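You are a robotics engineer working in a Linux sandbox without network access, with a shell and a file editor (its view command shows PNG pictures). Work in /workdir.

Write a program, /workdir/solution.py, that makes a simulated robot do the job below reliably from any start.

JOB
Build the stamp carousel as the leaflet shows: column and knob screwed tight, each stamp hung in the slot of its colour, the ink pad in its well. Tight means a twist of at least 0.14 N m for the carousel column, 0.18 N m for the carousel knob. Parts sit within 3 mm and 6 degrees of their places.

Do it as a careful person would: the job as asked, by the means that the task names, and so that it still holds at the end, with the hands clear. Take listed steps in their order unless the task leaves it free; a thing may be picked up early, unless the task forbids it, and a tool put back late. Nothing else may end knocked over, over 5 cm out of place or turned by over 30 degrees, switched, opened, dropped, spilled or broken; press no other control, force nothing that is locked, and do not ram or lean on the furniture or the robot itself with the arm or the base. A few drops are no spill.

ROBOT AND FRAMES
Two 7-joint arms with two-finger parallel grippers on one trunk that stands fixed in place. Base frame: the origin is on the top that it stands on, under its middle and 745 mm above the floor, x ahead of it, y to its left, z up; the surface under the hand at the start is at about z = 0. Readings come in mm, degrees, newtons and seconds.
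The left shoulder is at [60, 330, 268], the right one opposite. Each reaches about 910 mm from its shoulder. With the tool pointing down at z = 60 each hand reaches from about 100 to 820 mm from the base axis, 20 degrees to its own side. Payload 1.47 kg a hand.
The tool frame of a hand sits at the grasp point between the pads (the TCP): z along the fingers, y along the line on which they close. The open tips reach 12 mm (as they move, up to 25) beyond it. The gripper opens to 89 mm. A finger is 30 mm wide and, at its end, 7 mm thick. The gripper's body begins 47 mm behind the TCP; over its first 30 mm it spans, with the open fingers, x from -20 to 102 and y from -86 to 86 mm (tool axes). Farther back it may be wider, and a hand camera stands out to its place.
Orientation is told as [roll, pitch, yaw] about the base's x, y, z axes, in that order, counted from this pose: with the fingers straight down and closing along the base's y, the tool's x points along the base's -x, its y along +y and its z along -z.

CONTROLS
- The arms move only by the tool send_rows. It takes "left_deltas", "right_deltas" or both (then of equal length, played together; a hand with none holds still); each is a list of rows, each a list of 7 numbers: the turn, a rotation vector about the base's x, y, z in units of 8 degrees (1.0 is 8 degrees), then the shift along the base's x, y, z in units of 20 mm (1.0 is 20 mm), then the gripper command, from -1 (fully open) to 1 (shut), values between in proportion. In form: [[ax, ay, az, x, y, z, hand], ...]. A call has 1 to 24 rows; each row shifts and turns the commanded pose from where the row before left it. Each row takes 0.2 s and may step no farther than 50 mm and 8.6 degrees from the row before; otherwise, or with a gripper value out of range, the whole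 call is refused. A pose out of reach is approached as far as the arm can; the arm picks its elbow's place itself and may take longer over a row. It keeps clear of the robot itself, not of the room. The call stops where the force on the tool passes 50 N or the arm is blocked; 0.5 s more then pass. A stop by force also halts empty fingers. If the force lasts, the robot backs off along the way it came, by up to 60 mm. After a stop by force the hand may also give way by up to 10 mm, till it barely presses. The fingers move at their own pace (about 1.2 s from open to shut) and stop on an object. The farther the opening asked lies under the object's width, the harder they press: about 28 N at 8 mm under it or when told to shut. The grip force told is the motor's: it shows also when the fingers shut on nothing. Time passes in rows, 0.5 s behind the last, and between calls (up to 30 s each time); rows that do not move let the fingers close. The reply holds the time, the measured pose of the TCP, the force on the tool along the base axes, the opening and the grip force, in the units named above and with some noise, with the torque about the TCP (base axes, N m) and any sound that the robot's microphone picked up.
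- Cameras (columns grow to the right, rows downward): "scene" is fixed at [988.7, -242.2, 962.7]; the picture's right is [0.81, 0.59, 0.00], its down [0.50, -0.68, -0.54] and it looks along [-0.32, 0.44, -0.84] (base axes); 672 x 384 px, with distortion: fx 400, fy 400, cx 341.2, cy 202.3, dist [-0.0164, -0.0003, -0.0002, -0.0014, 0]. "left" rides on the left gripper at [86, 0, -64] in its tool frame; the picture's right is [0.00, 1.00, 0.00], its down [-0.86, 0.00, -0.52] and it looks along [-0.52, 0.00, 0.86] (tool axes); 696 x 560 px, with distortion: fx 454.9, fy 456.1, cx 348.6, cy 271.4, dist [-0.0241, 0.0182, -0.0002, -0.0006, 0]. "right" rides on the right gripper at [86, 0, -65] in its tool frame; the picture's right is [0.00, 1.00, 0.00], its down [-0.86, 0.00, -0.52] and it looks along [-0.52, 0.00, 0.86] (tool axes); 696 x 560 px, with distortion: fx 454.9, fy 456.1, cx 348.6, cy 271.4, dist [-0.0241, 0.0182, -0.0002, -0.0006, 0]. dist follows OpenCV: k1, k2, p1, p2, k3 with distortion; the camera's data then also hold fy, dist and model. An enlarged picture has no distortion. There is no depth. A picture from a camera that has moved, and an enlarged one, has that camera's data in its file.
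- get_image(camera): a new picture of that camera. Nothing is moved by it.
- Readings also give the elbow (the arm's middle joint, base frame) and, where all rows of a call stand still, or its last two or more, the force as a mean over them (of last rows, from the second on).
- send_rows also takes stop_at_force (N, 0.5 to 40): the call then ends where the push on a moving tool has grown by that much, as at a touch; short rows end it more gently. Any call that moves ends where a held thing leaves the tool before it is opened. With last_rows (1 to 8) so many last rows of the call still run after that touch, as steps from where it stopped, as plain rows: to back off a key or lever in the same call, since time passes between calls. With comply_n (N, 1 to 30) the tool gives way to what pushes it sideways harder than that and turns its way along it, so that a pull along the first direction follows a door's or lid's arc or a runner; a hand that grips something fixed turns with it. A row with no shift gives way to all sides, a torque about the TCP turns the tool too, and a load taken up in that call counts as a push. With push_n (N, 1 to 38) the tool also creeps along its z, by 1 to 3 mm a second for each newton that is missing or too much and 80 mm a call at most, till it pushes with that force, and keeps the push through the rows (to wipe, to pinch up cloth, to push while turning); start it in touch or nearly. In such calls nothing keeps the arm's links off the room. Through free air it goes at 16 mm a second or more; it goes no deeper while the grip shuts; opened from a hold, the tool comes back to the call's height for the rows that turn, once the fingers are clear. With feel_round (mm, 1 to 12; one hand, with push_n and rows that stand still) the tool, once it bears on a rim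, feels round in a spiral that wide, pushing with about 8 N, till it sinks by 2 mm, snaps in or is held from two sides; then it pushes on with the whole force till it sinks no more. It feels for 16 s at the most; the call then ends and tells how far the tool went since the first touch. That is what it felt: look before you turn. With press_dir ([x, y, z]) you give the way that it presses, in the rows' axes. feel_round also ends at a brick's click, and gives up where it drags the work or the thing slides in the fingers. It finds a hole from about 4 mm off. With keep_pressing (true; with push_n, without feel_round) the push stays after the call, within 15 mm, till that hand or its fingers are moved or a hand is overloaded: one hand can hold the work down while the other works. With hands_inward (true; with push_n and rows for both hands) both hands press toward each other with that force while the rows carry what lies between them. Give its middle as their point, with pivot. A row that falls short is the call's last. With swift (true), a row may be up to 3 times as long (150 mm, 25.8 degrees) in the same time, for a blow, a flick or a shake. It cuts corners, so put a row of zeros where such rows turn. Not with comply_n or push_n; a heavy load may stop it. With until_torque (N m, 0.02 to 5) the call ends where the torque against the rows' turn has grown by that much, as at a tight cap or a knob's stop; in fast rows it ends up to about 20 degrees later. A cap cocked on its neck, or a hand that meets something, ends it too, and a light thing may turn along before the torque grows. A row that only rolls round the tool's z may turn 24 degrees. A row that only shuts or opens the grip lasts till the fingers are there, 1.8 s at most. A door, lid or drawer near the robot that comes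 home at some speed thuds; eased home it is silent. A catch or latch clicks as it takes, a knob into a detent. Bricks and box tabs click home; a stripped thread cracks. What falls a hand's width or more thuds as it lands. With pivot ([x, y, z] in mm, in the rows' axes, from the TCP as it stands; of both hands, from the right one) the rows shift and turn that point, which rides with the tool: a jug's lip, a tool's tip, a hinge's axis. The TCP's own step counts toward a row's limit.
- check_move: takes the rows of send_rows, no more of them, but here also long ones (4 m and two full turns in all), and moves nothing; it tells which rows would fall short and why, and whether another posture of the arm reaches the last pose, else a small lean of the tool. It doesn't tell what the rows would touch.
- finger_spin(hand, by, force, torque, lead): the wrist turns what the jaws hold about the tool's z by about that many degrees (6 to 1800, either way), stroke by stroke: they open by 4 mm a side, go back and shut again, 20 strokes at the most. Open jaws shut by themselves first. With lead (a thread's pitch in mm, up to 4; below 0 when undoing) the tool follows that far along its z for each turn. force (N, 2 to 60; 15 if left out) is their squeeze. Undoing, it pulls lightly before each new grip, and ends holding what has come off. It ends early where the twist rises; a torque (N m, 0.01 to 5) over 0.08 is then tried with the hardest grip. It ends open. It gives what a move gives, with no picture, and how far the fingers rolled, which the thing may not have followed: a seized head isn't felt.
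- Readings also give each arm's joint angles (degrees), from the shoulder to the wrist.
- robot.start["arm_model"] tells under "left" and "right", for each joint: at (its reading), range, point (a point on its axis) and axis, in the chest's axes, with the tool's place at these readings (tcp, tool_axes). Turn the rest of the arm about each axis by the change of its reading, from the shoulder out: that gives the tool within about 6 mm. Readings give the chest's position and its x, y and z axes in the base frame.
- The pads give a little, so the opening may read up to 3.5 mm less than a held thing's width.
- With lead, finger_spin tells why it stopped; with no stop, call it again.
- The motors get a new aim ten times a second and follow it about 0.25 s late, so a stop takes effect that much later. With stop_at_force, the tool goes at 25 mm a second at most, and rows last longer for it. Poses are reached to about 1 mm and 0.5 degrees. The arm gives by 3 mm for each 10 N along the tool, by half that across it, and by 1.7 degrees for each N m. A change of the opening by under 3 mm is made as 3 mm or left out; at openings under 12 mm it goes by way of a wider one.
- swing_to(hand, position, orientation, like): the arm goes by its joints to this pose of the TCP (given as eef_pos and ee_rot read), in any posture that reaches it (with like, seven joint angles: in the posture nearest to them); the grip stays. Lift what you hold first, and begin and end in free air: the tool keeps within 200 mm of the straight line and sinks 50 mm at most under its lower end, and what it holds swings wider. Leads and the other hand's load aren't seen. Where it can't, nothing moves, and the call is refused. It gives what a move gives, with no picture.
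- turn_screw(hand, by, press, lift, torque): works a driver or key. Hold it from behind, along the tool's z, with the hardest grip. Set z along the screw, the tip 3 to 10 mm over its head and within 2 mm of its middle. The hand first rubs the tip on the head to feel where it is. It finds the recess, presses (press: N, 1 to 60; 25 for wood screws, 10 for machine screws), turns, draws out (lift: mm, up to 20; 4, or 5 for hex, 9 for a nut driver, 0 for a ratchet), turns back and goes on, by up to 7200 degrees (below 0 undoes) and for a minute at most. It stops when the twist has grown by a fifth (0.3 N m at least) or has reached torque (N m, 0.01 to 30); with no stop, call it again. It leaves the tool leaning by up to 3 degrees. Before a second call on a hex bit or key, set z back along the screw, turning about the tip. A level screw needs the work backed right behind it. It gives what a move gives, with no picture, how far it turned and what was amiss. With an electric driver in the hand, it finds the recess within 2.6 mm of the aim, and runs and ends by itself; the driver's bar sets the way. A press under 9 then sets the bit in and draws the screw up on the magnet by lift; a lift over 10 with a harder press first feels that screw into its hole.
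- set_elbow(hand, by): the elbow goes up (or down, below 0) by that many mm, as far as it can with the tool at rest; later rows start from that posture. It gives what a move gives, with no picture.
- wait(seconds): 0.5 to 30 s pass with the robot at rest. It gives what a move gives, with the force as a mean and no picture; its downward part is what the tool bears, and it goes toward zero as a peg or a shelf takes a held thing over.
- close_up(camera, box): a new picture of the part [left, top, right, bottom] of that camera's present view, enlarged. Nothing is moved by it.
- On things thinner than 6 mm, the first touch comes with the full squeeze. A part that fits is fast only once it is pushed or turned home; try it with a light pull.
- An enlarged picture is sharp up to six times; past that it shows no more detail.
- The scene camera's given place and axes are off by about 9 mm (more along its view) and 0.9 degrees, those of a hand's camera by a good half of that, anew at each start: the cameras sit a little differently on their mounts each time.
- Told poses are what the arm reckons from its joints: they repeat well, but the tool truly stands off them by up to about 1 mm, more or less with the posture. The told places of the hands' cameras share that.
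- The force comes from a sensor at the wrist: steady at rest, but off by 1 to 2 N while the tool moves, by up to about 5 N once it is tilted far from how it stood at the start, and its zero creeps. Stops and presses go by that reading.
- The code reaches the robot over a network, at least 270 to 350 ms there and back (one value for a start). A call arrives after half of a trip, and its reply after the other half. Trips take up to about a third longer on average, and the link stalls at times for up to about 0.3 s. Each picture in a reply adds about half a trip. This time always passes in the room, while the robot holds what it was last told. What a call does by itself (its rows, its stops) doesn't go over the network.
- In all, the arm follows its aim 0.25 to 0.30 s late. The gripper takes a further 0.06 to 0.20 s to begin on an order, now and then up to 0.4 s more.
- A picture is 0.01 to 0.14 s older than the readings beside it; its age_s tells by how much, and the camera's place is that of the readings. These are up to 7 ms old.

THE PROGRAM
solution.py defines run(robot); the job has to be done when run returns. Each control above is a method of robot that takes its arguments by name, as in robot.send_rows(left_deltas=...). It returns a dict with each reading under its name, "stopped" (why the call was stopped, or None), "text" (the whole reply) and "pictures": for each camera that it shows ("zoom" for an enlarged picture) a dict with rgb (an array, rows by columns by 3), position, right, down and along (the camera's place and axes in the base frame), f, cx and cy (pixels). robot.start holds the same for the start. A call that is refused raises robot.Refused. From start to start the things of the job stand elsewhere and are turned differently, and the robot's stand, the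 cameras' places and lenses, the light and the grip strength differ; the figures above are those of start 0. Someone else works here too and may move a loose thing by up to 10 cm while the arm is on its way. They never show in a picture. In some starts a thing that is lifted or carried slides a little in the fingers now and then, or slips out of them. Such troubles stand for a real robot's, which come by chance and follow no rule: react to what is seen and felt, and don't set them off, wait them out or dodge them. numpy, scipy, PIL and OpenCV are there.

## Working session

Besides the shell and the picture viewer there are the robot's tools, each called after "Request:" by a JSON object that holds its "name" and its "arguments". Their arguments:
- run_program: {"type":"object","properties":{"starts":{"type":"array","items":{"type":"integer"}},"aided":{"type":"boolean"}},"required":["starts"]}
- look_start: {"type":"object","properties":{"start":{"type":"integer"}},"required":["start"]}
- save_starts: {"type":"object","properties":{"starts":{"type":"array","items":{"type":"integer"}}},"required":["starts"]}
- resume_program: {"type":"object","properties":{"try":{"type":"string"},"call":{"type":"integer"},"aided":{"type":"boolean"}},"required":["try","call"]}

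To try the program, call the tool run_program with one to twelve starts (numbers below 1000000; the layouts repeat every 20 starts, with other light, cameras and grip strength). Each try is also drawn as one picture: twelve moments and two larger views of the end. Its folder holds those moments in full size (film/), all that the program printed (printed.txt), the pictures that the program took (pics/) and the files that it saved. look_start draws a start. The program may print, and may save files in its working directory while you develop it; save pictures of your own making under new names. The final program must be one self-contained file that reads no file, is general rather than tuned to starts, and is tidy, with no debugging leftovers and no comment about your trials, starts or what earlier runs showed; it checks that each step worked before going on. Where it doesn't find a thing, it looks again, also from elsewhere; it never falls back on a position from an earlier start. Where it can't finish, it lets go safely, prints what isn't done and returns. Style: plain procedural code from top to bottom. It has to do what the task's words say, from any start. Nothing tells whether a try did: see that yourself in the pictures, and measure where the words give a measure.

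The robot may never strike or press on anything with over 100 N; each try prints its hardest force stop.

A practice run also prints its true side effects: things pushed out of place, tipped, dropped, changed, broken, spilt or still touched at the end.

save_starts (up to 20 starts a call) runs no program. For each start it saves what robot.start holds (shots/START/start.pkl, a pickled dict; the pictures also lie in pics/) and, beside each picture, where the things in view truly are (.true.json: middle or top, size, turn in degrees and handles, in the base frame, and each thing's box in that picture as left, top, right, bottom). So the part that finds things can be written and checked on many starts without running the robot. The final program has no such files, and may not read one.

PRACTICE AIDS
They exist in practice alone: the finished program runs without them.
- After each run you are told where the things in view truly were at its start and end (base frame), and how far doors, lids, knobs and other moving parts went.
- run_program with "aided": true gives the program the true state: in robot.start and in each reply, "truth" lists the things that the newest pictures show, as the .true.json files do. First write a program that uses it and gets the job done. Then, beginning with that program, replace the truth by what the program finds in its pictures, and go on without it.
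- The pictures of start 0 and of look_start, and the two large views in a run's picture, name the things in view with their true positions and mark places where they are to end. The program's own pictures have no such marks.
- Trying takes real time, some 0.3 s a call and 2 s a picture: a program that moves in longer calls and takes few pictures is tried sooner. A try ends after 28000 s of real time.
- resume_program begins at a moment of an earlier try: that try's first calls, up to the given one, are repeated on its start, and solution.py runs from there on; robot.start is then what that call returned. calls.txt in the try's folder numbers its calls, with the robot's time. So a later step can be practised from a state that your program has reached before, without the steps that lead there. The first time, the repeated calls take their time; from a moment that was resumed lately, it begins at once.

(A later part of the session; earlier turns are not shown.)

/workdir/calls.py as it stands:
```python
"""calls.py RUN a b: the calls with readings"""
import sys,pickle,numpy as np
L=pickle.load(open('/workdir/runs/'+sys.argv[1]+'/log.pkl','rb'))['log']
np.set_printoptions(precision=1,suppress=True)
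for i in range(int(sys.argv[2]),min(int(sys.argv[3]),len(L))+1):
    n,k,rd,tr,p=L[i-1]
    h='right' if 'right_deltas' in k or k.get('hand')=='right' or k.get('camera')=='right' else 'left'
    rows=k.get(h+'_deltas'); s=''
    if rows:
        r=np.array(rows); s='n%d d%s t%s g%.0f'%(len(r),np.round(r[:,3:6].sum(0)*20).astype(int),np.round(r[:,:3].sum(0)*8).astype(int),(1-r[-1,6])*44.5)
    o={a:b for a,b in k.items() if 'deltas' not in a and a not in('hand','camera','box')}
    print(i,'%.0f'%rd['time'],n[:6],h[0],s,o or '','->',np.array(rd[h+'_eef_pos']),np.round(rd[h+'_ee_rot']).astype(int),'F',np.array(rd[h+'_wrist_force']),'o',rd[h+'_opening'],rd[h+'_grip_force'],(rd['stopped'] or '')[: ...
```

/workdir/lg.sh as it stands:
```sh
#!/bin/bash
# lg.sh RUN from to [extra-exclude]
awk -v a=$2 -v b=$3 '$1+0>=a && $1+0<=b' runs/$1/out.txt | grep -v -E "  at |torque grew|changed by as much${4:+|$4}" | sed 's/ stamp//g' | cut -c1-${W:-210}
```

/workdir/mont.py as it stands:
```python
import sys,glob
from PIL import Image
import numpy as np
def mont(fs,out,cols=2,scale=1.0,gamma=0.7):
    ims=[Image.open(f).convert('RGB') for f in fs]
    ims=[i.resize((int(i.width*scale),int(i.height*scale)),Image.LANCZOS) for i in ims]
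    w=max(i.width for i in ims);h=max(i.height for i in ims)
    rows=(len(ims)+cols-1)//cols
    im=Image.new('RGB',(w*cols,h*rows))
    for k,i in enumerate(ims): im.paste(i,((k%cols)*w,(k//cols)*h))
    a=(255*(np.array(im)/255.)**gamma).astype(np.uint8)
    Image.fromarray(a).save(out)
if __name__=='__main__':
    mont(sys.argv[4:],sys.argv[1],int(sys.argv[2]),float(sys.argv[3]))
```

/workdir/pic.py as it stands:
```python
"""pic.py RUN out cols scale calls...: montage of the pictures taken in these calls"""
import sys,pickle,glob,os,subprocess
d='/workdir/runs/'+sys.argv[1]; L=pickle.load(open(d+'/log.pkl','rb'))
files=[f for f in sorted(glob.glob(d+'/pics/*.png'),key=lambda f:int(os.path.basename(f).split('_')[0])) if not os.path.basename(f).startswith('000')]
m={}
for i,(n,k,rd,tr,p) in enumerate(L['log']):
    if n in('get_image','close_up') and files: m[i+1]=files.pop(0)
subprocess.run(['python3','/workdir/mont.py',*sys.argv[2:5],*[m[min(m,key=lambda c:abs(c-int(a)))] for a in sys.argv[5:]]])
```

Request:
{"name": "run_program", "arguments": {"starts": [915,900,913,904,914,917,910,901,907,916]}}

```text
start 915: the program ran to its end; ended at 1158 s after 526 calls; force stops 0; side effects: none; picture: runs/044_start915/film.png
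truly, at the start (base frame, mm): stamp carousel base middle [617.0, 227.0, 16.0], turned -112.0 degrees; bearing ring middle [590.0, 20.0, 21.0], turned 0.0 degrees; red office stamp middle [711.0, 617.0, 30.0], turned -121.0 degrees; orange office stamp middle [700.0, 695.0, 30.0], turned -110.0 degrees; yellow office stamp middle [512.0, 663.0, 38.0], turned -145.0 degrees; green office stamp middle [666.0, 468.0, 38.0], turned 110.0 degrees; teal office stamp middle [500.0, 568.0, 38.0], turned -106.0 degrees; blue office stamp middle [585.0, 557.0, 38.0], turned 150.0 degrees; purple office stamp middle [712.0, 560.0, 30.0], turned 38.0 degrees; pink office stamp middle [416.0, 649.0, 38.0], turned 174.0 degrees; slotted wheel middle [489.0, -148.0, 22.0], turned 18.0 degrees; spacer sleeve middle [482.0, -8.0, 16.0], turned 179.0 degrees; clip dish middle [635.0, -120.0, 15.0], turned 79.0 degrees; blue ink pad tin middle [408.0, 580.0, 18.0], turned -92.0 degrees; carousel column middle [435.0, 20.0, 67.0], turned 0.0 degrees; carousel knob middle [714.0, -74.0, 16.0], turned -127.0 degrees
truly, at the end (base frame, mm): stamp carousel base middle [617.0, 227.0, 16.0], turned -112.0 degrees; red office stamp middle [578.0, 288.0, 73.0], turned -168.0 degrees; orange office stamp middle [582.0, 243.0, 73.0], turned -120.0 degrees; yellow office stamp middle [616.0, 213.0, 73.0], turned -104.0 degrees; green office stamp middle [660.0, 218.0, 73.0], turned 33.0 degrees; teal office stamp middle [689.0, 252.0, 73.0], turned -120.0 degrees; blue office stamp middle [686.0, 296.0, 73.0], turned 148.0 degrees; purple office stamp middle [652.0, 323.0, 73.0], turned -130.0 degrees; pink office stamp middle [608.0, 320.0, 73.0], turned 66.0 degrees; slotted wheel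 middle [634.0, 269.0, 90.0], turned -108.0 degrees; clip dish middle [633.0, 268.0, 128.0], turned 106.0 degrees; blue ink pad tin middle [567.0, 156.0, 22.0], turned -112.0 degrees; carousel knob middle [634.0, 269.0, 141.0], turned -8.0 degrees; stamp board middle [540.0, 555.0, 4.0], turned 90.0 degrees; stamp carousel leaflet middle [254.0, 238.0, 133.0], turned 86.0 degrees; yellow t-shirt middle [229.0, 674.0, 30.0], its own corners (two of the hem, then the upper outer ends) [[247.0, 771.0, 6.0], [305.0, 621.0, 7.0], [265.0, 631.0, 6.0], [185.0, 754.0, 9.0]], the middle of its top edge [222.0, 646.0, 8.0], 22% lying open
The carousel is built.

start 900: the program ran to its end; ended at 1131 s after 519 calls; force stops 0; side effects: none; picture: runs/044_start900/film.png
truly, at the start (base frame, mm): stamp carousel base middle [540.0, 200.0, 16.0], turned 14.0 degrees; bearing ring middle [590.0, 20.0, 21.0], turned 0.0 degrees; red office stamp middle [514.0, 671.0, 38.0], turned 34.0 degrees; orange office stamp middle [712.0, 521.0, 30.0], turned -7.0 degrees; yellow office stamp middle [437.0, 673.0, 38.0], turned -40.0 degrees; green office stamp middle [708.0, 667.0, 30.0], turned -165.0 degrees; teal office stamp middle [754.0, 565.0, 13.0], turned -73.0 degrees; blue office stamp middle [499.0, 523.0, 38.0], turned -56.0 degrees; purple office stamp middle [580.0, 673.0, 38.0], turned 159.0 degrees; pink office stamp middle [552.0, 542.0, 38.0], turned 40.0 degrees; slotted wheel middle [472.0, -103.0, 22.0], turned 100.0 degrees; spacer sleeve middle [654.0, -38.0, 16.0], turned -65.0 degrees; clip dish middle [610.0, -121.0, 15.0], turned 68.0 degrees; blue ink pad tin middle [417.0, 579.0, 18.0], turned -110.0 degrees; carousel column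 middle [435.0, 20.0, 67.0], turned 0.0 degrees; carousel knob middle [718.0, -182.0, 16.0], turned 54.0 degrees
truly, at the end (base frame, mm): stamp carousel base middle [540.0, 200.0, 16.0], turned 13.0 degrees; red office stamp middle [508.0, 133.0, 73.0], turned -61.0 degrees; orange office stamp middle [545.0, 157.0, 73.0], turned -87.0 degrees; yellow office stamp middle [554.0, 202.0, 73.0], turned -58.0 degrees; green office stamp middle [529.0, 238.0, 73.0], turned 21.0 degrees; teal office stamp middle [485.0, 245.0, 73.0], turned -129.0 degrees; blue office stamp middle [448.0, 220.0, 73.0], turned -118.0 degrees; purple office stamp middle [440.0, 178.0, 73.0], turned 135.0 degrees; pink office stamp middle [465.0, 142.0, 73.0], turned 68.0 degrees; slotted wheel middle [497.0, 190.0, 90.0], turned 12.0 degrees; clip dish middle [497.0, 190.0, 128.0], turned 68.0 degrees; blue ink pad tin middle [628.0, 200.0, 22.0], turned 13.0 degrees; carousel column middle [496.0, 190.0, 78.0], turned 18.0 degrees; carousel knob middle [496.0, 190.0, 141.0], turned -88.0 degrees; stamp board middle [540.0, 555.0, 4.0], turned 90.0 degrees; stamp carousel leaflet middle [263.0, 257.0, 133.0], turned 87.0 degrees
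The carousel is built.

start 913: the program ran to its end; ended at 1272 s after 577 calls; force stops 0; side effects: none; picture: runs/044_start913/film.png
truly, at the start (base frame, mm): stamp carousel base middle [575.0, 268.0, 16.0], turned 91.0 degrees; bearing ring middle [590.0, 20.0, 21.0], turned 0.0 degrees; red office stamp middle [579.0, 662.0, 38.0], turned 145.0 degrees; orange office stamp middle [559.0, 491.0, 38.0], turned -13.0 degrees; yellow office stamp middle [632.0, 474.0, 38.0], turned 9.0 degrees; green office stamp middle [599.0, 579.0, 38.0], turned -58.0 degrees; teal office stamp middle [670.0, 529.0, 38.0], turned 63.0 degrees; blue office stamp middle [451.0, 660.0, 38.0], turned -131.0 degrees; purple office stamp middle [362.0, 627.0, 30.0], turned -136.0 degrees; pink office stamp middle [752.0, 628.0, 13.0], turned 85.0 degrees; slotted wheel middle [488.0, -194.0, 21.0], turned -4.0 degrees; spacer sleeve middle [609.0, -36.0, 16.0], turned -129.0 degrees; clip dish middle [630.0, -140.0, 15.0], turned 0.0 degrees; blue ink pad tin middle [424.0, 482.0, 18.0], turned 172.0 degrees; carousel column middle [435.0, 20.0, 67.0], turned 0.0 degrees; carousel knob middle [747.0, -171.0, 16.0], turned -26.0 degrees
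truly, at the end (base frame, mm): stamp carousel base middle [575.0, 268.0, 16.0], turned 91.0 degrees; red office stamp middle [634.0, 221.0, 73.0], turned 114.0 degrees; orange office stamp middle [619.0, 262.0, 73.0], turned 10.0 degrees; yellow office stamp middle [579.0, 280.0, 73.0], turned -128.0 degrees; green office stamp middle [537.0, 265.0, 73.0], turned -74.0 degrees; teal office stamp middle [518.0, 225.0, 73.0], turned 47.0 degrees; blue office stamp middle [534.0, 184.0, 73.0], turned -128.0 degrees; purple office stamp middle [573.0, 166.0, 73.0], turned 176.0 degrees; pink office stamp middle [616.0, 181.0, 73.0], turned -174.0 degrees; slotted wheel middle [576.0, 223.0, 90.0], turned 88.0 degrees; clip dish middle [576.0, 222.0, 128.0], turned 37.0 degrees; blue ink pad tin middle [595.0, 352.0, 22.0], turned -89.0 degrees; carousel knob middle [576.0, 223.0, 141.0], turned -161.0 degrees; stamp board middle [540.0, 555.0, 4.0], turned 90.0 degrees; stamp carousel leaflet middle [266.0, 240.0, 133.0], turned 87.0 degrees; yellow t-shirt middle [229.0, 674.0, 30.0], its own corners (two of the hem, then the upper outer ends) [[247.0, 771.0, 6.0], [305.0, 621.0, 7.0], [265.0, 631.0, 6.0], [185.0, 754.0, 9.0]], the middle of its top edge [222.0, 646.0, 8.0], 22% lying open
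The carousel is built.

start 904: the program ran to its end; ended at 1153 s after 512 calls; force stops 0; side effects: none; picture: runs/044_start904/film.png
truly, at the start (base frame, mm): stamp carousel base middle [595.0, 227.0, 16.0], turned -93.0 degrees; bearing ring middle [590.0, 20.0, 21.0], turned 0.0 degrees; red office stamp middle [537.0, 714.0, 30.0], turned -34.0 degrees; orange office stamp middle [421.0, 469.0, 38.0], turned 17.0 degrees; yellow office stamp middle [674.0, 649.0, 38.0], turned -101.0 degrees; green office stamp middle [484.0, 486.0, 38.0], turned 90.0 degrees; teal office stamp middle [584.0, 556.0, 38.0], turned -173.0 degrees; blue office stamp middle [745.0, 481.0, 13.0], turned 93.0 degrees; purple office stamp middle [639.0, 508.0, 38.0], turned -9.0 degrees; pink office stamp middle [422.0, 646.0, 38.0], turned 178.0 degrees; slotted wheel middle [491.0, -135.0, 22.0], turned -12.0 degrees; spacer sleeve middle [426.0, -17.0, 16.0], turned 72.0 degrees; clip dish middle [651.0, -71.0, 15.0], turned 72.0 degrees; blue ink pad tin middle [408.0, 549.0, 18.0], turned -9.0 degrees; carousel column middle [435.0, 20.0, 67.0], turned 0.0 degrees; carousel knob middle [684.0, -242.0, 16.0], turned -42.0 degrees
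truly, at the end (base frame, mm): stamp carousel base middle [594.0, 227.0, 16.0], turned -93.0 degrees; red office stamp middle [540.0, 275.0, 73.0], turned -82.0 degrees; orange office stamp middle [554.0, 233.0, 73.0], turned 43.0 degrees; yellow office stamp middle [593.0, 214.0, 73.0], turned -43.0 degrees; green office stamp middle [635.0, 228.0, 73.0], turned 27.0 degrees; teal office stamp middle [655.0, 268.0, 73.0], turned -160.0 degrees; blue office stamp middle [639.0, 310.0, 73.0], turned -140.0 degrees; purple office stamp middle [600.0, 329.0, 73.0], turned 63.0 degrees; pink office stamp middle [558.0, 314.0, 73.0], turned 84.0 degrees; slotted wheel middle [596.0, 272.0, 90.0], turned -94.0 degrees; clip dish middle [596.0, 271.0, 128.0], turned 101.0 degrees; blue ink pad tin middle [571.0, 143.0, 22.0], turned -93.0 degrees; carousel knob middle [597.0, 272.0, 141.0], turned 20.0 degrees; stamp board middle [540.0, 555.0, 4.0], turned 90.0 degrees; stamp carousel leaflet middle [264.0, 245.0, 133.0], turned 90.0 degrees; yellow t-shirt middle [229.0, 674.0, 30.0], its own corners (two of the hem, then the upper outer ends) [[247.0, 771.0, 6.0], [305.0, 621.0, 7.0], [265.0, 631.0, 6.0], [185.0, 754.0, 9.0]], the middle of its top edge [222.0, 646.0, 8.0], 22% lying open
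The carousel is built.

start 914: the program ran to its end; ended at 1213 s after 560 calls; force stops 0; side effects: none; picture: runs/044_start914/film.png
truly, at the start (base frame, mm): stamp carousel base middle [551.0, 262.0, 16.0], turned 4.0 degrees; bearing ring middle [590.0, 20.0, 21.0], turned 0.0 degrees; red office stamp middle [528.0, 703.0, 30.0], turned 133.0 degrees; orange office stamp middle [651.0, 737.0, 13.0], turned 174.0 degrees; yellow office stamp middle [469.0, 660.0, 38.0], turned 46.0 degrees; green office stamp middle [567.0, 516.0, 38.0], turned -162.0 degrees; teal office stamp middle [572.0, 628.0, 38.0], turned -151.0 degrees; blue office stamp middle [705.0, 546.0, 30.0], turned 128.0 degrees; purple office stamp middle [649.0, 622.0, 38.0], turned -80.0 degrees; pink office stamp middle [598.0, 692.0, 30.0], turned -76.0 degrees; slotted wheel middle [472.0, -103.0, 22.0], turned 100.0 degrees; spacer sleeve middle [601.0, -222.0, 8.0], turned -8.0 degrees; clip dish middle [650.0, -115.0, 15.0], turned 18.0 degrees; blue ink pad tin middle [421.0, 529.0, 18.0], turned -135.0 degrees; carousel column middle [435.0, 20.0, 67.0], turned 0.0 degrees; carousel knob middle [670.0, -47.0, 24.0], turned 77.0 degrees
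truly, at the end (base frame, mm): stamp carousel base middle [551.0, 262.0, 16.0], turned 4.0 degrees; red office stamp middle [513.0, 202.0, 73.0], turned -31.0 degrees; orange office stamp middle [553.0, 223.0, 73.0], turned 9.0 degrees; yellow office stamp middle [564.0, 267.0, 73.0], turned 7.0 degrees; green office stamp middle [542.0, 305.0, 73.0], turned -127.0 degrees; teal office stamp middle [500.0, 317.0, 73.0], turned 96.0 degrees; blue office stamp middle [460.0, 296.0, 73.0], turned 87.0 degrees; purple office stamp middle [448.0, 254.0, 73.0], turned -96.0 degrees; pink office stamp middle [470.0, 214.0, 73.0], turned -52.0 degrees; slotted wheel middle [506.0, 260.0, 90.0], turned 6.0 degrees; clip dish middle [506.0, 260.0, 128.0], turned 21.0 degrees; blue ink pad tin middle [637.0, 248.0, 22.0], turned -176.0 degrees; carousel knob middle [506.0, 260.0, 141.0], turned -49.0 degrees; stamp board middle [540.0, 555.0, 4.0], turned 90.0 degrees; stamp carousel leaflet middle [261.0, 248.0, 133.0], turned 92.0 degrees; yellow t-shirt middle [229.0, 674.0, 30.0], its own corners (two of the hem, then the upper outer ends) [[247.0, 771.0, 6.0], [305.0, 621.0, 7.0], [265.0, 631.0, 6.0], [185.0, 754.0, 9.0]], the middle of its top edge [222.0, 646.0, 8.0], 22% lying open
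knob: the fingers did not get hold of the knob
red stamp: stopped in row 13 (left hand): the held thing left the tool; the commanded pose is now the measured one
orange stamp: the orange stamp is not seen in its place
The carousel is built.

start 917: the program ran to its end; ended at 1095 s after 505 calls; force stops 0; side effects: none; picture: runs/044_start917/film.png
truly, at the start (base frame, mm): stamp carousel base middle [588.0, 238.0, 16.0], turned 31.0 degrees; bearing ring middle [590.0, 20.0, 21.0], turned 0.0 degrees; red office stamp middle [708.0, 677.0, 30.0], turned 127.0 degrees; orange office stamp middle [633.0, 601.0, 38.0], turned 23.0 degrees; yellow office stamp middle [508.0, 643.0, 38.0], turned 67.0 degrees; green office stamp middle [745.0, 568.0, 13.0], turned -97.0 degrees; teal office stamp middle [654.0, 485.0, 38.0], turned 49.0 degrees; blue office stamp middle [714.0, 492.0, 30.0], turned -77.0 degrees; purple office stamp middle [645.0, 555.0, 38.0], turned 90.0 degrees; pink office stamp middle [568.0, 593.0, 38.0], turned -57.0 degrees; slotted wheel middle [472.0, -103.0, 22.0], turned 100.0 degrees; spacer sleeve middle [573.0, -224.0, 8.0], turned -5.0 degrees; clip dish middle [666.0, -191.0, 14.0], turned 0.0 degrees; blue ink pad tin middle [410.0, 543.0, 18.0], turned -166.0 degrees; carousel column middle [435.0, 20.0, 67.0], turned 0.0 degrees; carousel knob middle [636.0, -132.0, 24.0], turned -13.0 degrees
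truly, at the end (base frame, mm): stamp carousel base middle [588.0, 237.0, 16.0], turned 31.0 degrees; red office stamp middle [577.0, 162.0, 73.0], turned -117.0 degrees; orange office stamp middle [606.0, 198.0, 73.0], turned -23.0 degrees; yellow office stamp middle [599.0, 243.0, 73.0], turned 97.0 degrees; green office stamp middle [565.0, 270.0, 73.0], turned -85.0 degrees; teal office stamp middle [521.0, 264.0, 73.0], turned -27.0 degrees; blue office stamp middle [494.0, 229.0, 73.0], turned -92.0 degrees; purple office stamp middle [499.0, 186.0, 73.0], turned 29.0 degrees; pink office stamp middle [534.0, 157.0, 73.0], turned -176.0 degrees; slotted wheel middle [549.0, 214.0, 90.0], turned 29.0 degrees; clip dish middle [549.0, 214.0, 128.0], turned 38.0 degrees; blue ink pad tin middle [671.0, 265.0, 22.0], turned -148.0 degrees; carousel knob middle [550.0, 214.0, 141.0], turned 59.0 degrees; stamp board middle [540.0, 555.0, 4.0], turned 90.0 degrees; stamp carousel leaflet middle [260.0, 245.0, 133.0], turned 90.0 degrees; yellow t-shirt middle [229.0, 674.0, 30.0], its own corners (two of the hem, then the upper outer ends) [[247.0, 771.0, 6.0], [305.0, 621.0, 7.0], [265.0, 631.0, 6.0], [185.0, 754.0, 9.0]], the middle of its top edge [222.0, 646.0, 8.0], 22% lying open
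pad: the fingers did not get hold of the pad
The carousel is built.

start 910: the program ran to its end; ended at 1273 s after 584 calls; force stops 0; side effects: none; picture: runs/044_start910/film.png
truly, at the start (base frame, mm): stamp carousel base middle [589.0, 253.0, 16.0], turned 179.0 degrees; bearing ring middle [578.0, 23.0, 21.0], turned 3.0 degrees; red office stamp middle [582.0, 581.0, 38.0], turned 158.0 degrees; orange office stamp middle [490.0, 508.0, 38.0], turned -105.0 degrees; yellow office stamp middle [362.0, 543.0, 30.0], turned -137.0 degrees; green office stamp middle [345.0, 480.0, 13.0], turned -81.0 degrees; teal office stamp middle [749.0, 553.0, 13.0], turned 94.0 degrees; blue office stamp middle [714.0, 691.0, 30.0], turned -35.0 degrees; purple office stamp middle [601.0, 695.0, 30.0], turned -178.0 degrees; pink office stamp middle [426.0, 645.0, 38.0], turned 11.0 degrees; slotted wheel middle [505.0, -132.0, 22.0], turned -66.0 degrees; spacer sleeve middle [632.0, 3.0, 16.0], turned -149.0 degrees; clip dish middle [707.0, -152.0, 12.0], turned 68.0 degrees; blue ink pad tin middle [507.0, 686.0, 16.0], turned -170.0 degrees; carousel column middle [423.0, 16.0, 67.0], turned 3.0 degrees; carousel knob middle [668.0, -48.0, 24.0], turned 139.0 degrees
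truly, at the end (base frame, mm): stamp carousel base middle [589.0, 252.0, 16.0], turned 179.0 degrees; red office stamp middle [636.0, 310.0, 73.0], turned -143.0 degrees; orange office stamp middle [594.0, 293.0, 73.0], turned 177.0 degrees; yellow office stamp middle [576.0, 254.0, 73.0], turned 175.0 degrees; green office stamp middle [591.0, 211.0, 73.0], turned 163.0 degrees; teal office stamp middle [632.0, 194.0, 73.0], turned -137.0 degrees; blue office stamp middle [673.0, 210.0, 73.0], turned 177.0 degrees; purple office stamp middle [691.0, 250.0, 73.0], turned 150.0 degrees; pink office stamp middle [675.0, 291.0, 73.0], turned 26.0 degrees; slotted wheel middle [634.0, 252.0, 90.0], turned 178.0 degrees; clip dish middle [633.0, 252.0, 128.0], turned 147.0 degrees; blue ink pad tin middle [505.0, 274.0, 22.0], turned -1.0 degrees; carousel knob middle [634.0, 252.0, 141.0], turned 154.0 degrees; stamp board middle [540.0, 555.0, 4.0], turned 90.0 degrees; stamp carousel leaflet middle [260.0, 245.0, 133.0], turned 90.0 degrees; yellow t-shirt middle [229.0, 674.0, 30.0], its own corners (two of the hem, then the upper outer ends) [[247.0, 771.0, 6.0], [305.0, 621.0, 7.0], [265.0, 631.0, 6.0], [185.0, 754.0, 9.0]], the middle of its top edge [222.0, 646.0, 8.0], 22% lying open
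The carousel is built.

start 901: the program ran to its end; ended at 1194 s after 539 calls; force stops 0; side effects: none; picture: runs/044_start901/film.png
truly, at the start (base frame, mm): stamp carousel base middle [551.0, 239.0, 16.0], turned -112.0 degrees; bearing ring middle [590.0, 20.0, 21.0], turned 0.0 degrees; red office stamp middle [647.0, 710.0, 30.0], turned -154.0 degrees; orange office stamp middle [580.0, 534.0, 38.0], turned 9.0 degrees; yellow office stamp middle [546.0, 467.0, 38.0], turned 179.0 degrees; green office stamp middle [648.0, 546.0, 38.0], turned -55.0 degrees; teal office stamp middle [442.0, 528.0, 38.0], turned -84.0 degrees; blue office stamp middle [558.0, 732.0, 13.0], turned 1.0 degrees; purple office stamp middle [591.0, 611.0, 38.0], turned 78.0 degrees; pink office stamp middle [744.0, 573.0, 13.0], turned 106.0 degrees; slotted wheel middle [484.0, -109.0, 22.0], turned 15.0 degrees; spacer sleeve middle [510.0, 20.0, 16.0], turned 0.0 degrees; clip dish middle [657.0, -47.0, 15.0], turned -173.0 degrees; blue ink pad tin middle [426.0, 652.0, 18.0], turned 153.0 degrees; carousel column middle [435.0, 20.0, 67.0], turned 0.0 degrees; carousel knob middle [715.0, -147.0, 16.0], turned -106.0 degrees
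truly, at the end (base frame, mm): stamp carousel base middle [551.0, 240.0, 16.0], turned -112.0 degrees; red office stamp middle [514.0, 301.0, 73.0], turned 154.0 degrees; orange office stamp middle [515.0, 257.0, 73.0], turned 17.0 degrees; yellow office stamp middle [548.0, 227.0, 73.0], turned -142.0 degrees; green office stamp middle [591.0, 228.0, 73.0], turned -138.0 degrees; teal office stamp middle [622.0, 260.0, 73.0], turned -135.0 degrees; blue office stamp middle [620.0, 305.0, 73.0], turned 162.0 degrees; purple office stamp middle [588.0, 335.0, 73.0], turned 148.0 degrees; pink office stamp middle [544.0, 333.0, 73.0], turned -159.0 degrees; slotted wheel middle [568.0, 281.0, 90.0], turned -110.0 degrees; clip dish middle [568.0, 281.0, 128.0], turned -160.0 degrees; blue ink pad tin middle [501.0, 169.0, 22.0], turned 68.0 degrees; carousel knob middle [568.0, 281.0, 141.0], turned 163.0 degrees; stamp board middle [540.0, 555.0, 4.0], turned 90.0 degrees; stamp carousel leaflet middle [266.0, 238.0, 133.0], turned 88.0 degrees; yellow t-shirt middle [229.0, 674.0, 30.0], its own corners (two of the hem, then the upper outer ends) [[247.0, 771.0, 6.0], [305.0, 621.0, 7.0], [265.0, 631.0, 6.0], [185.0, 754.0, 9.0]], the middle of its top edge [222.0, 646.0, 8.0], 22% lying open
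purple stamp: the purple stamp is not seen in its place
The carousel is built.

start 907: the program ran to its end; ended at 1064 s after 485 calls; force stops 0; side effects: none; picture: runs/044_start907/film.png
truly, at the start (base frame, mm): stamp carousel base middle [536.0, 253.0, 16.0], turned -132.0 degrees; bearing ring middle [590.0, 20.0, 21.0], turned 0.0 degrees; red office stamp middle [714.0, 686.0, 30.0], turned -68.0 degrees; orange office stamp middle [710.0, 520.0, 30.0], turned -51.0 degrees; yellow office stamp middle [424.0, 545.0, 38.0], turned 7.0 degrees; green office stamp middle [509.0, 638.0, 38.0], turned -156.0 degrees; teal office stamp middle [628.0, 581.0, 38.0], turned 155.0 degrees; blue office stamp middle [407.0, 626.0, 38.0], turned -115.0 degrees; purple office stamp middle [678.0, 594.0, 38.0], turned 170.0 degrees; pink office stamp middle [602.0, 665.0, 38.0], turned 122.0 degrees; slotted wheel middle [503.0, -153.0, 22.0], turned 175.0 degrees; spacer sleeve middle [710.0, -12.0, 8.0], turned 157.0 degrees; clip dish middle [644.0, -204.0, 12.0], turned -4.0 degrees; blue ink pad tin middle [445.0, 484.0, 18.0], turned -101.0 degrees; carousel column middle [435.0, 20.0, 67.0], turned 0.0 degrees; carousel knob middle [632.0, -74.0, 24.0], turned 0.0 degrees
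truly, at the end (base frame, mm): stamp carousel base middle [536.0, 253.0, 16.0], turned -132.0 degrees; red office stamp middle [522.0, 322.0, 73.0], turned -120.0 degrees; orange office stamp middle [509.0, 279.0, 73.0], turned -60.0 degrees; yellow office stamp middle [531.0, 242.0, 73.0], turned 29.0 degrees; green office stamp middle [572.0, 229.0, 73.0], turned 89.0 degrees; teal office stamp middle [611.0, 251.0, 73.0], turned 86.0 degrees; blue office stamp middle [625.0, 292.0, 73.0], turned -155.0 degrees; purple office stamp middle [602.0, 332.0, 73.0], turned 145.0 degrees; pink office stamp middle [561.0, 345.0, 73.0], turned -171.0 degrees; slotted wheel middle [566.0, 286.0, 90.0], turned -129.0 degrees; clip dish middle [566.0, 287.0, 128.0], turned -121.0 degrees; blue ink pad tin middle [465.0, 202.0, 22.0], turned 48.0 degrees; carousel knob middle [566.0, 286.0, 141.0], turned -3.0 degrees; stamp board middle [542.0, 556.0, 4.0], turned 95.0 degrees; stamp carousel leaflet middle [256.0, 242.0, 133.0], turned 89.0 degrees; yellow t-shirt middle [229.0, 674.0, 30.0], its own corners (two of the hem, then the upper outer ends) [[247.0, 771.0, 6.0], [305.0, 621.0, 7.0], [265.0, 631.0, 6.0], [185.0, 754.0, 9.0]], the middle of its top edge [222.0, 646.0, 8.0], 22% lying open
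dish: the fingers did not get hold of the dish
The carousel is built.

start 916: the program ran to its end; ended at 1250 s after 346 calls; force stops 0; side effects: none; picture: runs/044_start916/film.png
truly, at the start (base frame, mm): stamp carousel base middle [569.0, 228.0, 16.0], turned -156.0 degrees; bearing ring middle [590.0, 20.0, 21.0], turned 0.0 degrees; red office stamp middle [587.0, 512.0, 38.0], turned -170.0 degrees; orange office stamp middle [747.0, 530.0, 13.0], turned 105.0 degrees; yellow office stamp middle [642.0, 627.0, 38.0], turned -148.0 degrees; green office stamp middle [737.0, 465.0, 13.0], turned -55.0 degrees; teal office stamp middle [658.0, 714.0, 30.0], turned 115.0 degrees; blue office stamp middle [426.0, 517.0, 38.0], turned -112.0 degrees; purple office stamp middle [706.0, 583.0, 30.0], turned -168.0 degrees; pink office stamp middle [750.0, 647.0, 13.0], turned -104.0 degrees; slotted wheel middle [472.0, -103.0, 22.0], turned 100.0 degrees; spacer sleeve middle [475.0, 15.0, 16.0], turned -96.0 degrees; clip dish middle [618.0, -201.0, 12.0], turned 44.0 degrees; blue ink pad tin middle [487.0, 695.0, 15.0], turned 154.0 degrees; carousel column middle [435.0, 20.0, 67.0], turned 0.0 degrees; carousel knob middle [680.0, -57.0, 24.0], turned 173.0 degrees
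truly, at the end (base frame, mm): stamp carousel base middle [569.0, 228.0, 16.0], turned -156.0 degrees; bearing ring middle [557.0, 10.0, 24.0], turned 34.0 degrees; red office stamp middle [587.0, 512.0, 38.0], turned -170.0 degrees; orange office stamp middle [747.0, 530.0, 13.0], turned 105.0 degrees; yellow office stamp middle [642.0, 627.0, 38.0], turned -148.0 degrees; green office stamp middle [737.0, 465.0, 13.0], turned -55.0 degrees; teal office stamp middle [658.0, 714.0, 30.0], turned 115.0 degrees; blue office stamp middle [426.0, 517.0, 38.0], turned -112.0 degrees; purple office stamp middle [706.0, 583.0, 30.0], turned -168.0 degrees; pink office stamp middle [750.0, 647.0, 13.0], turned -104.0 degrees; slotted wheel middle [475.0, -110.0, 31.0], turned 99.0 degrees; spacer sleeve middle [465.0, 36.0, 17.0], turned 131.0 degrees; clip dish middle [618.0, -218.0, 7.0], turned 40.0 degrees; blue ink pad tin middle [487.0, 695.0, 15.0], turned 154.0 degrees; carousel column middle [610.0, 247.0, 78.0], turned 36.0 degrees; carousel knob middle [674.0, -76.0, 27.0], turned 163.0 degrees
ring: stopped in row 5 (left hand): the held thing left the tool; the commanded pose is now the measured one
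ring: the ring slipped out of the fingers
ring: the ring slipped out of the fingers
ring: the ring is nowhere to be seen
ring: the ring is nowhere to be seen
ring: the ring is nowhere to be seen
ring: the ring is nowhere to be seen
ring: the ring is nowhere to be seen
Not done: ring, wheel, sleeve, dish, knob, yellow stamp, green stamp, teal stamp, blue stamp, purple stamp, pink stamp, red stamp, orange stamp, pad.
```

```bash
cd /workdir; W=190 ./lg.sh 044_start916 70 175 ' at |not found|score|set_elbow' | head -70
```

```text
72 204s stroke 1399.85 None [0.6 0.5 -0.2] [-31.8 33.8 47.1 104.1 -29.5 55.6 -120.5] 
76 212s stroke 1415.21 None [0.1 -0.0 0.2] [7.7 24.5 1.1 105.3 -0.5 50.5 125.0] 
91 245s twists [0.0 1.4 3.7 8.8 15.5 19.6 22.6] rest -0.01 -0.02 
95 257s top column 3.70 -0.30 
96 258s plan ring direct left [0 8 30 3] 0 2.09 [589.4 21.3 43.1] [120.00 [0.0 0.0 -0.0]]
99 262s seen <ring [589.9 20.4 17.3] t0.0>-51 y-0.0> 1.14 was <ring [589.4 21.3 17.3] t0.0>-30 y-0.0> 
99 262s found <ring [589.9 20.4 17.3] t0.0>-51 y-0.0> 
102 269s gripped ring 0.00 28.80 27.80
105 274s    >> send_rows heard: thud | stopped in row 5 (left hand): the held thing left the tool; the commanded pose is now the measured one
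105 274s TROUBLE stopped in row 5 (left hand): the held thing left the tool; the commanded pose is now the measured one
109 281s doubt <ring [590.5 22.0 0.0] t0.1>-60 y-0.0> [<ring [587.4 20.4 0.0] t0.0>127 y-0.0> 0.23] 
109 281s found <ring [578.1 17.1 8.0] t0.0>50 y0.0> 
109 281s plan ring direct left [0 8 30 3] 0 2.22 [578.1 17.1 33.8] [-150.00 [-0.0 0.0 0.0]]
112 285s seen <ring [580.4 20.1 17.3] t0.0>35 y-0.1> 1.10 was <ring [578.1 17.1 8.0] t0.0>50 y0.0> 
112 285s found <ring [580.4 20.1 17.3] t0.0>35 y-0.1> 
115 292s gripped ring 0.00 29.20 28.10
116 294s    >> send_rows stopped in row 3 (left hand): the held thing left the tool; the commanded pose is now the measured one
116 294s TROUBLE the ring slipped out of the fingers
120 300s doubt <ring [580.5 19.9 0.0] t0.0>35 y-0.1> [<ring [581.6 21.3 -0.0] t0.0>156 y-0.1> 0.18] 
122 306s doubt <ring [580.5 19.9 0.0] t0.0>35 y-0.1> [<ring [581.5 17.9 -0.0] t0.0>68 y-0.1> 0.26] 
122 306s found <ring [578.2 23.4 8.0] t0.0>-129 y-0.2> 
122 306s plan ring direct left [0 8 30 3] 0 2.24 [578.2 23.4 33.8] [165.00 [0.0 -0.0 0.0]]
125 312s seen <ring [576.8 21.0 8.0] t0.0>-121 y-0.2> 0.58 was <ring [578.2 23.4 8.0] t0.0>-129 y-0.2> 
125 312s found <ring [576.8 21.0 8.0] t0.0>-121 y-0.2> 
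128 320s gripped ring 0.00 30.80 27.70
130 323s    >> send_rows stopped in row 3 (left hand): the held thing left the tool; the commanded pose is now the measured one
130 323s TROUBLE the ring slipped out of the fingers
134 330s doubt <wheel [471.4 -102.2 8.0] t0.0>-157 y100.2> [<wheel [473.5 -105.0 11.7] t2.8>-59 y90.0> 0.20] 
134 330s doubt <sleeve [474.0 16.2 8.0] t0.0>-40 y-0.0> [<sleeve [469.3 17.1 8.0] t0.0>122 y-0.0> 0.05] 
134 330s doubt <dish [617.5 -198.7 5.5] t11.0>-89 y-2.4> [<dish [617.0 -197.9 10.4] t21.1>-88 y1.0> 0.23] 
134 330s doubt <knob [679.4 -55.8 8.0] t0.0>11 y0.7> [<knob [679.3 -55.5 8.0] t0.0>58 y0.6> 0.16] 
134 330s doubt <ring [577.2 18.2 0.1] t0.2>-41 y-0.3> [<ring [581.5 15.8 0.0] t0.0>-28 y-0.3> 0.08] 
134 330s found <sleeve [458.8 34.0 0.0] t0.0>106 y-0.1> 
134 330s found <wheel [471.2 -113.8 12.9] t3.8>80 y98.6> 
134 330s found <knob [681.3 -61.2 23.5] t70.0>-118 y-133.9> 
136 362s doubt <sleeve [458.8 34.0 0.0] t0.0>106 y-0.1> [<sleeve [461.7 32.7 8.0] t0.0>72 y-0.2> 0.26] 
136 362s doubt <ring [577.2 18.2 0.1] t0.2>-41 y-0.3> [<ring [578.3 20.1 -0.0] t0.0>57 y-0.4> 0.14] 
136 362s found <sleeve [463.2 39.9 0.0] t0.0>105 y0.1> 
139 396s doubt <sleeve [463.2 39.9 0.0] t0.0>105 y0.1> [<sleeve [462.4 39.3 -0.0] t0.0>98 y0.1> 0.27] 
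139 396s doubt <dish [617.5 -198.7 5.5] t11.0>-89 y-2.4> [<dish [616.6 -202.8 8.7] t17.5>-106 y-0.3> 0.27] 
139 396s doubt <ring [577.2 18.2 0.1] t0.2>-41 y-0.3> [<ring [576.1 16.6 8.0] t0.0>17 y-0.3> 0.10] 
139 396s found <sleeve [462.0 34.9 0.0] t0.0>95 y-0.0> 
142 421s doubt <dish [617.5 -198.7 5.5] t11.0>-89 y-2.4> [<dish [619.2 -203.4 5.5] t11.0>-177 y-6.9> 0.19] 
142 421s doubt <ring [577.2 18.2 0.1] t0.2>-41 y-0.3> [<ring [582.9 15.1 8.0] t0.0>40 y-0.2> 0.10] 
142 421s found <dish [618.1 -217.6 0.0] t0.0>35 y2.1> 
142 421s found <ring [554.3 12.6 17.3] t0.0>-2 y-0.1> 
142 421s plan ring direct left [0 8 30 3] 0 1.71 [554.3 12.6 43.1] [-165.00 [0.0 0.0 -0.0]]
145 437s doubt <ring [554.3 12.6 17.3] t0.0>-2 y-0.1> [<ring [554.2 10.8 17.3] t0.0>-114 y-0.2> 0.20] 
146 437s seen <ring [554.2 10.5 17.3] t0.0>-167 y-0.2> 0.26 was <ring [554.3 12.6 17.3] t0.0>-2 y-0.1> 
148 442s doubt <ring [554.3 12.6 17.3] t0.0>-2 y-0.1> [<ring [551.7 9.7 8.0] t0.0>52 y-0.1> 0.20] 
150 448s doubt <sleeve [462.0 34.9 0.0] t0.0>95 y-0.0> [<sleeve [462.2 32.4 8.0] t0.0>130 y-0.1> 0.26] 
150 448s doubt <ring [554.3 12.6 17.3] t0.0>-2 y-0.1> [<ring [557.1 17.1 8.0] t0.0>-102 y-0.1> 0.33] 
150 448s found <sleeve [463.8 39.9 0.0] t0.0>106 y0.2> 
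153 457s doubt <sleeve [463.8 39.9 0.0] t0.0>106 y0.2> [<sleeve [462.2 39.3 -0.0] t0.0>79 y0.2> 0.27] 
153 457s doubt <ring [554.3 12.6 17.3] t0.0>-2 y-0.1> [<ring [554.3 11.5 8.0] t0.0>83 y-0.2> 0.21] 
153 457s found <sleeve [461.9 34.9 0.0] t0.0>96 y-0.0> 
156 467s doubt <sleeve [461.9 34.9 0.0] t0.0>96 y-0.0> [<sleeve [461.8 37.2 0.0] t0.0>5 y-0.1> 0.35] 
156 467s found <sleeve [462.7 36.7 8.0] t0.0>87 y0.0> 
161 482s doubt <ring [554.3 12.6 17.3] t0.0>-2 y-0.1> [<ring [552.1 13.6 17.3] t0.0>-30 y-0.2> 0.20] 
164 489s found <ring [555.9 32.3 -0.0] t0.0>-121 y-0.2> 
164 489s plan ring direct left [0 8 30 3] 0 2.04 [555.9 32.3 25.8] [150.00 [0.0 -0.0 0.0]]
167 497s doubt <ring [555.9 32.3 -0.0] t0.0>-121 y-0.2> [<ring [555.6 30.1 8.0] t0.0>36 y-0.1> 0.08] 
168 497s seen <ring [556.2 9.8 17.3] t0.0>-165 y0.0> 0.26 was <ring [555.9 32.3 -0.0] t0.0>-121 y-0.2> 
170 503s doubt <ring [555.9 32.3 -0.0] t0.0>-121 y-0.2> [<ring [552.2 32.7 0.0] t0.0>58 y-0.2> 0.05] 
172 509s doubt <ring [555.9 32.3 -0.0] t0.0>-121 y-0.2> [<ring [555.5 29.7 8.0] t0.0>74 y-0.2> 0.14] 
175 518s doubt <ring [555.9 32.3 -0.0] t0.0>-121 y-0.2> [<ring [555.9 33.0 8.0] t0.0>95 y-0.2> 0.06] 
```

View /workdir/runs/044_start916/film.png

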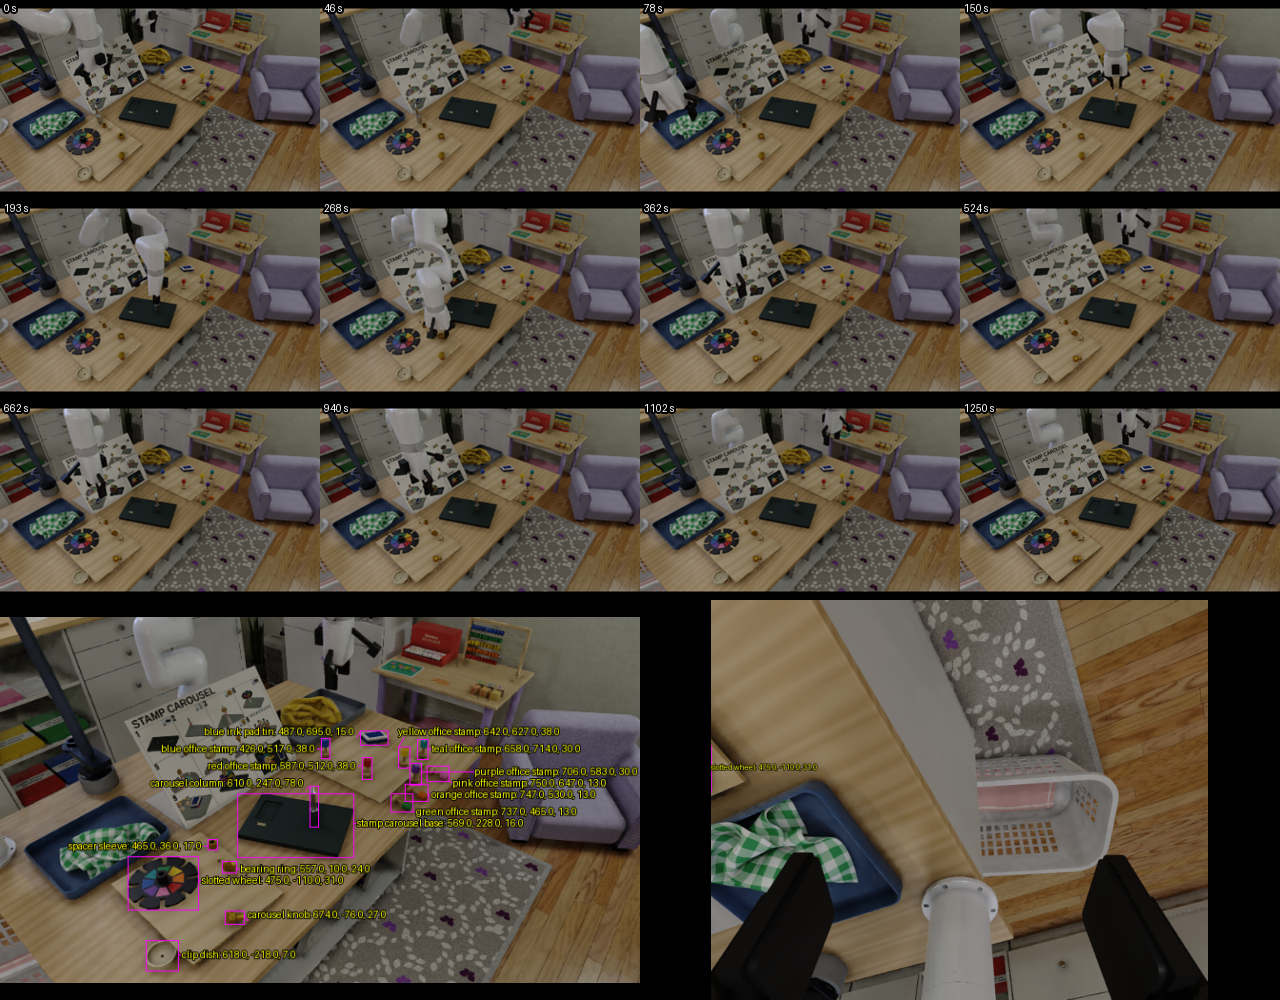

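```bash
cd /workdir && python3 pic.py 044_start916 v/a.png 3 0.8 99 112 125 134 146 168; python3 calls.py 044_start916 100 131 | cut -c1-220
```

```text
100 264 send_r l n3 d[  0  -1 -45] t[0 0 0] g44  -> [590.   20.3  88.5] [  0   0 120] F [ 0.9 -0.1  0. ] o 43.9 0.0 
101 268 send_r l n12 d[  0   0 -45] t[0 0 0] g44 {'stop_at_force': 5.0} -> [589.8  20.6  43.3] [  0   0 120] F [ 0.2  0.1 -0.1] o 43.9 0.1 
102 269 send_r l n1 d[0 0 0] t[0 0 0] g0  -> [590.1  20.5  44.3] [  0   0 120] F [0.4 0.  0. ] o 28.8 27.8 
103 271 send_r l n3 d[ 0  0 30] t[0 0 0] g0  -> [589.8  21.2  74.2] [  0   0 120] F [ 0.3 -0.3 -0.8] o 28.8 27.6 
104 272 send_r l n3 d[ 0  0 45] t[0 0 0] g0  -> [590.   20.7 118.6] [  0   0 120] F [-0.1  0.  -0.7] o 28.8 27.9 
105 274 send_r l n13 d[ 20 226  67] t[ 0  0 44] g0  -> [590.6  22.  211.3] [  0   0 120] F [ 0.1  0.1 -0.1] o 0.0 18.2 stopped in row 5 (left hand): the held t
106 276 send_r l n1 d[0 0 0] t[0 0 0] g0  -> [590.7  22.1 211.2] [  0   0 120] F [ 0.1 -0.2 -0.1] o 0.0 22.8 
107 277 send_r l n3 d[ 0  0 29] t[0 0 0] g0  -> [590.3  21.9 240.5] [  0   0 120] F [ 0.2  0.1 -0.1] o 0.0 22.9 
108 281 send_r l n14 d[ 3 51 44] t[  0   0 100] g89  -> [593.2  72.4 283.1] [   0    0 -140] F [ 0.4  0.2 -0.5] o 88.7 0.1 
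109 281 get_im l   -> [593.2  72.4 283.1] [   0    0 -140] F [ 0.4  0.2 -0.5] o 88.7 0.1 
110 285 send_r l n6 d[ -15  -55 -159] t[  0   0 -10] g44  -> [577.6  17.5 123.2] [   0    0 -150] F [ 0.4  0.  -0.2] o 43.9 0.1 
111 285 get_im l   -> [577.6  17.5 123.2] [   0    0 -150] F [ 0.4  0.  -0.2] o 43.9 0.1 
112 285 close_ l   -> [577.6  17.5 123.2] [   0    0 -150] F [ 0.4  0.  -0.2] o 43.9 0.1 
113 288 send_r l n2 d[  3   3 -35] t[0 0 0] g44  -> [581.3  19.9  87.8] [   0    0 -150] F [ 0.6  0.  -0.2] o 43.9 0.0 
114 291 send_r l n12 d[  0   0 -45] t[0 0 0] g44 {'stop_at_force': 5.0} -> [581.1  20.   43.7] [   0    0 -150] F [ 0.4  0.2 -0.3] o 43.9 0.0 
115 292 send_r l n1 d[0 0 0] t[0 0 0] g0  -> [580.8  19.8  43.6] [   0    0 -150] F [ 0.5 -0.2 -0.1] o 29.2 28.1 
116 294 send_r l n3 d[ 0  0 30] t[0 0 0] g0  -> [581.   19.5  73.6] [   0    0 -150] F [ 0.5  0.1 -0.5] o 0.0 8.0 stopped in row 3 (left hand): the held t
117 295 send_r l n1 d[0 0 0] t[0 0 0] g0  -> [580.9  19.6  73.4] [   0    0 -150] F [ 0.4  0.  -0.6] o 0.0 18.8 
118 299 send_r l n13 d[  0   0 150] t[0 0 0] g0  -> [580.7  19.8 223.5] [   0    0 -150] F [ 0.5  0.2 -0.4] o 0.0 18.9 
119 300 send_r l n4 d[ 9 48 61] t[0 0 9] g89  -> [590.3  68.1 284.3] [   0    0 -141] F [ 0.5  0.4 -0.2] o 83.2 0.0 
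120 300 get_im l   -> [590.3  68.1 284.3] [   0    0 -141] F [ 0.5  0.4 -0.2] o 83.2 0.0 
121 306 send_r l n19 d[-47 -79   0] t[   0    0 -140] g89  -> [543.7 -12.3 283.4] [ 0  0 79] F [ 0.2 -0.2 -0.3] o 88.7 0.0 
122 306 get_im l   -> [543.7 -12.3 283.4] [ 0  0 79] F [ 0.2 -0.2 -0.3] o 88.7 0.0 
123 312 send_r l n12 d[  34   36 -160] t[ 0  0 86] g44  -> [577.5  23.7 124.5] [  0   0 165] F [ 0.4  0.2 -0.1] o 43.6 0.1 
124 312 get_im l   -> [577.5  23.7 124.5] [  0   0 165] F [ 0.4  0.2 -0.1] o 43.6 0.1 
125 312 close_ l   -> [577.5  23.7 124.5] [  0   0 165] F [ 0.4  0.2 -0.1] o 43.6 0.1 
126 315 send_r l n3 d[ -1  -3 -46] t[0 0 0] g44  -> [577.3  20.1  78.5] [  0   0 165] F [ 0.4 -0.1  0.1] o 43.2 0.1 
127 318 send_r l n12 d[  0   0 -45] t[0 0 0] g44 {'stop_at_force': 5.0} -> [576.5  20.7  33.5] [  0   0 165] F [ 0.4  0.4 -0.3] o 43.2 0.1 
128 320 send_r l n1 d[0 0 0] t[0 0 0] g0  -> [577.8  23.2  34.6] [  0   0 165] F [0.4 2.8 0.3] o 30.8 27.7 
129 322 send_r l n3 d[ 0  0 30] t[0 0 0] g0  -> [576.9  21.3  63.5] [  0   0 165] F [ 0.1  0.1 -6.4] o 31.1 27.9 
130 323 send_r l n3 d[ 0  0 45] t[0 0 0] g0  -> [578.2  20.4 110.4] [  0   0 165] F [ 0.4  0.2 -0.4] o 0.0 18.8 stopped in row 3 (left hand): the held t
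131 324 send_r l n1 d[0 0 0] t[0 0 0] g0  -> [578.2  20.3 110.3] [  0   0 165] F [ 0.2  0.1 -0.2] o 0.0 18.3 
```

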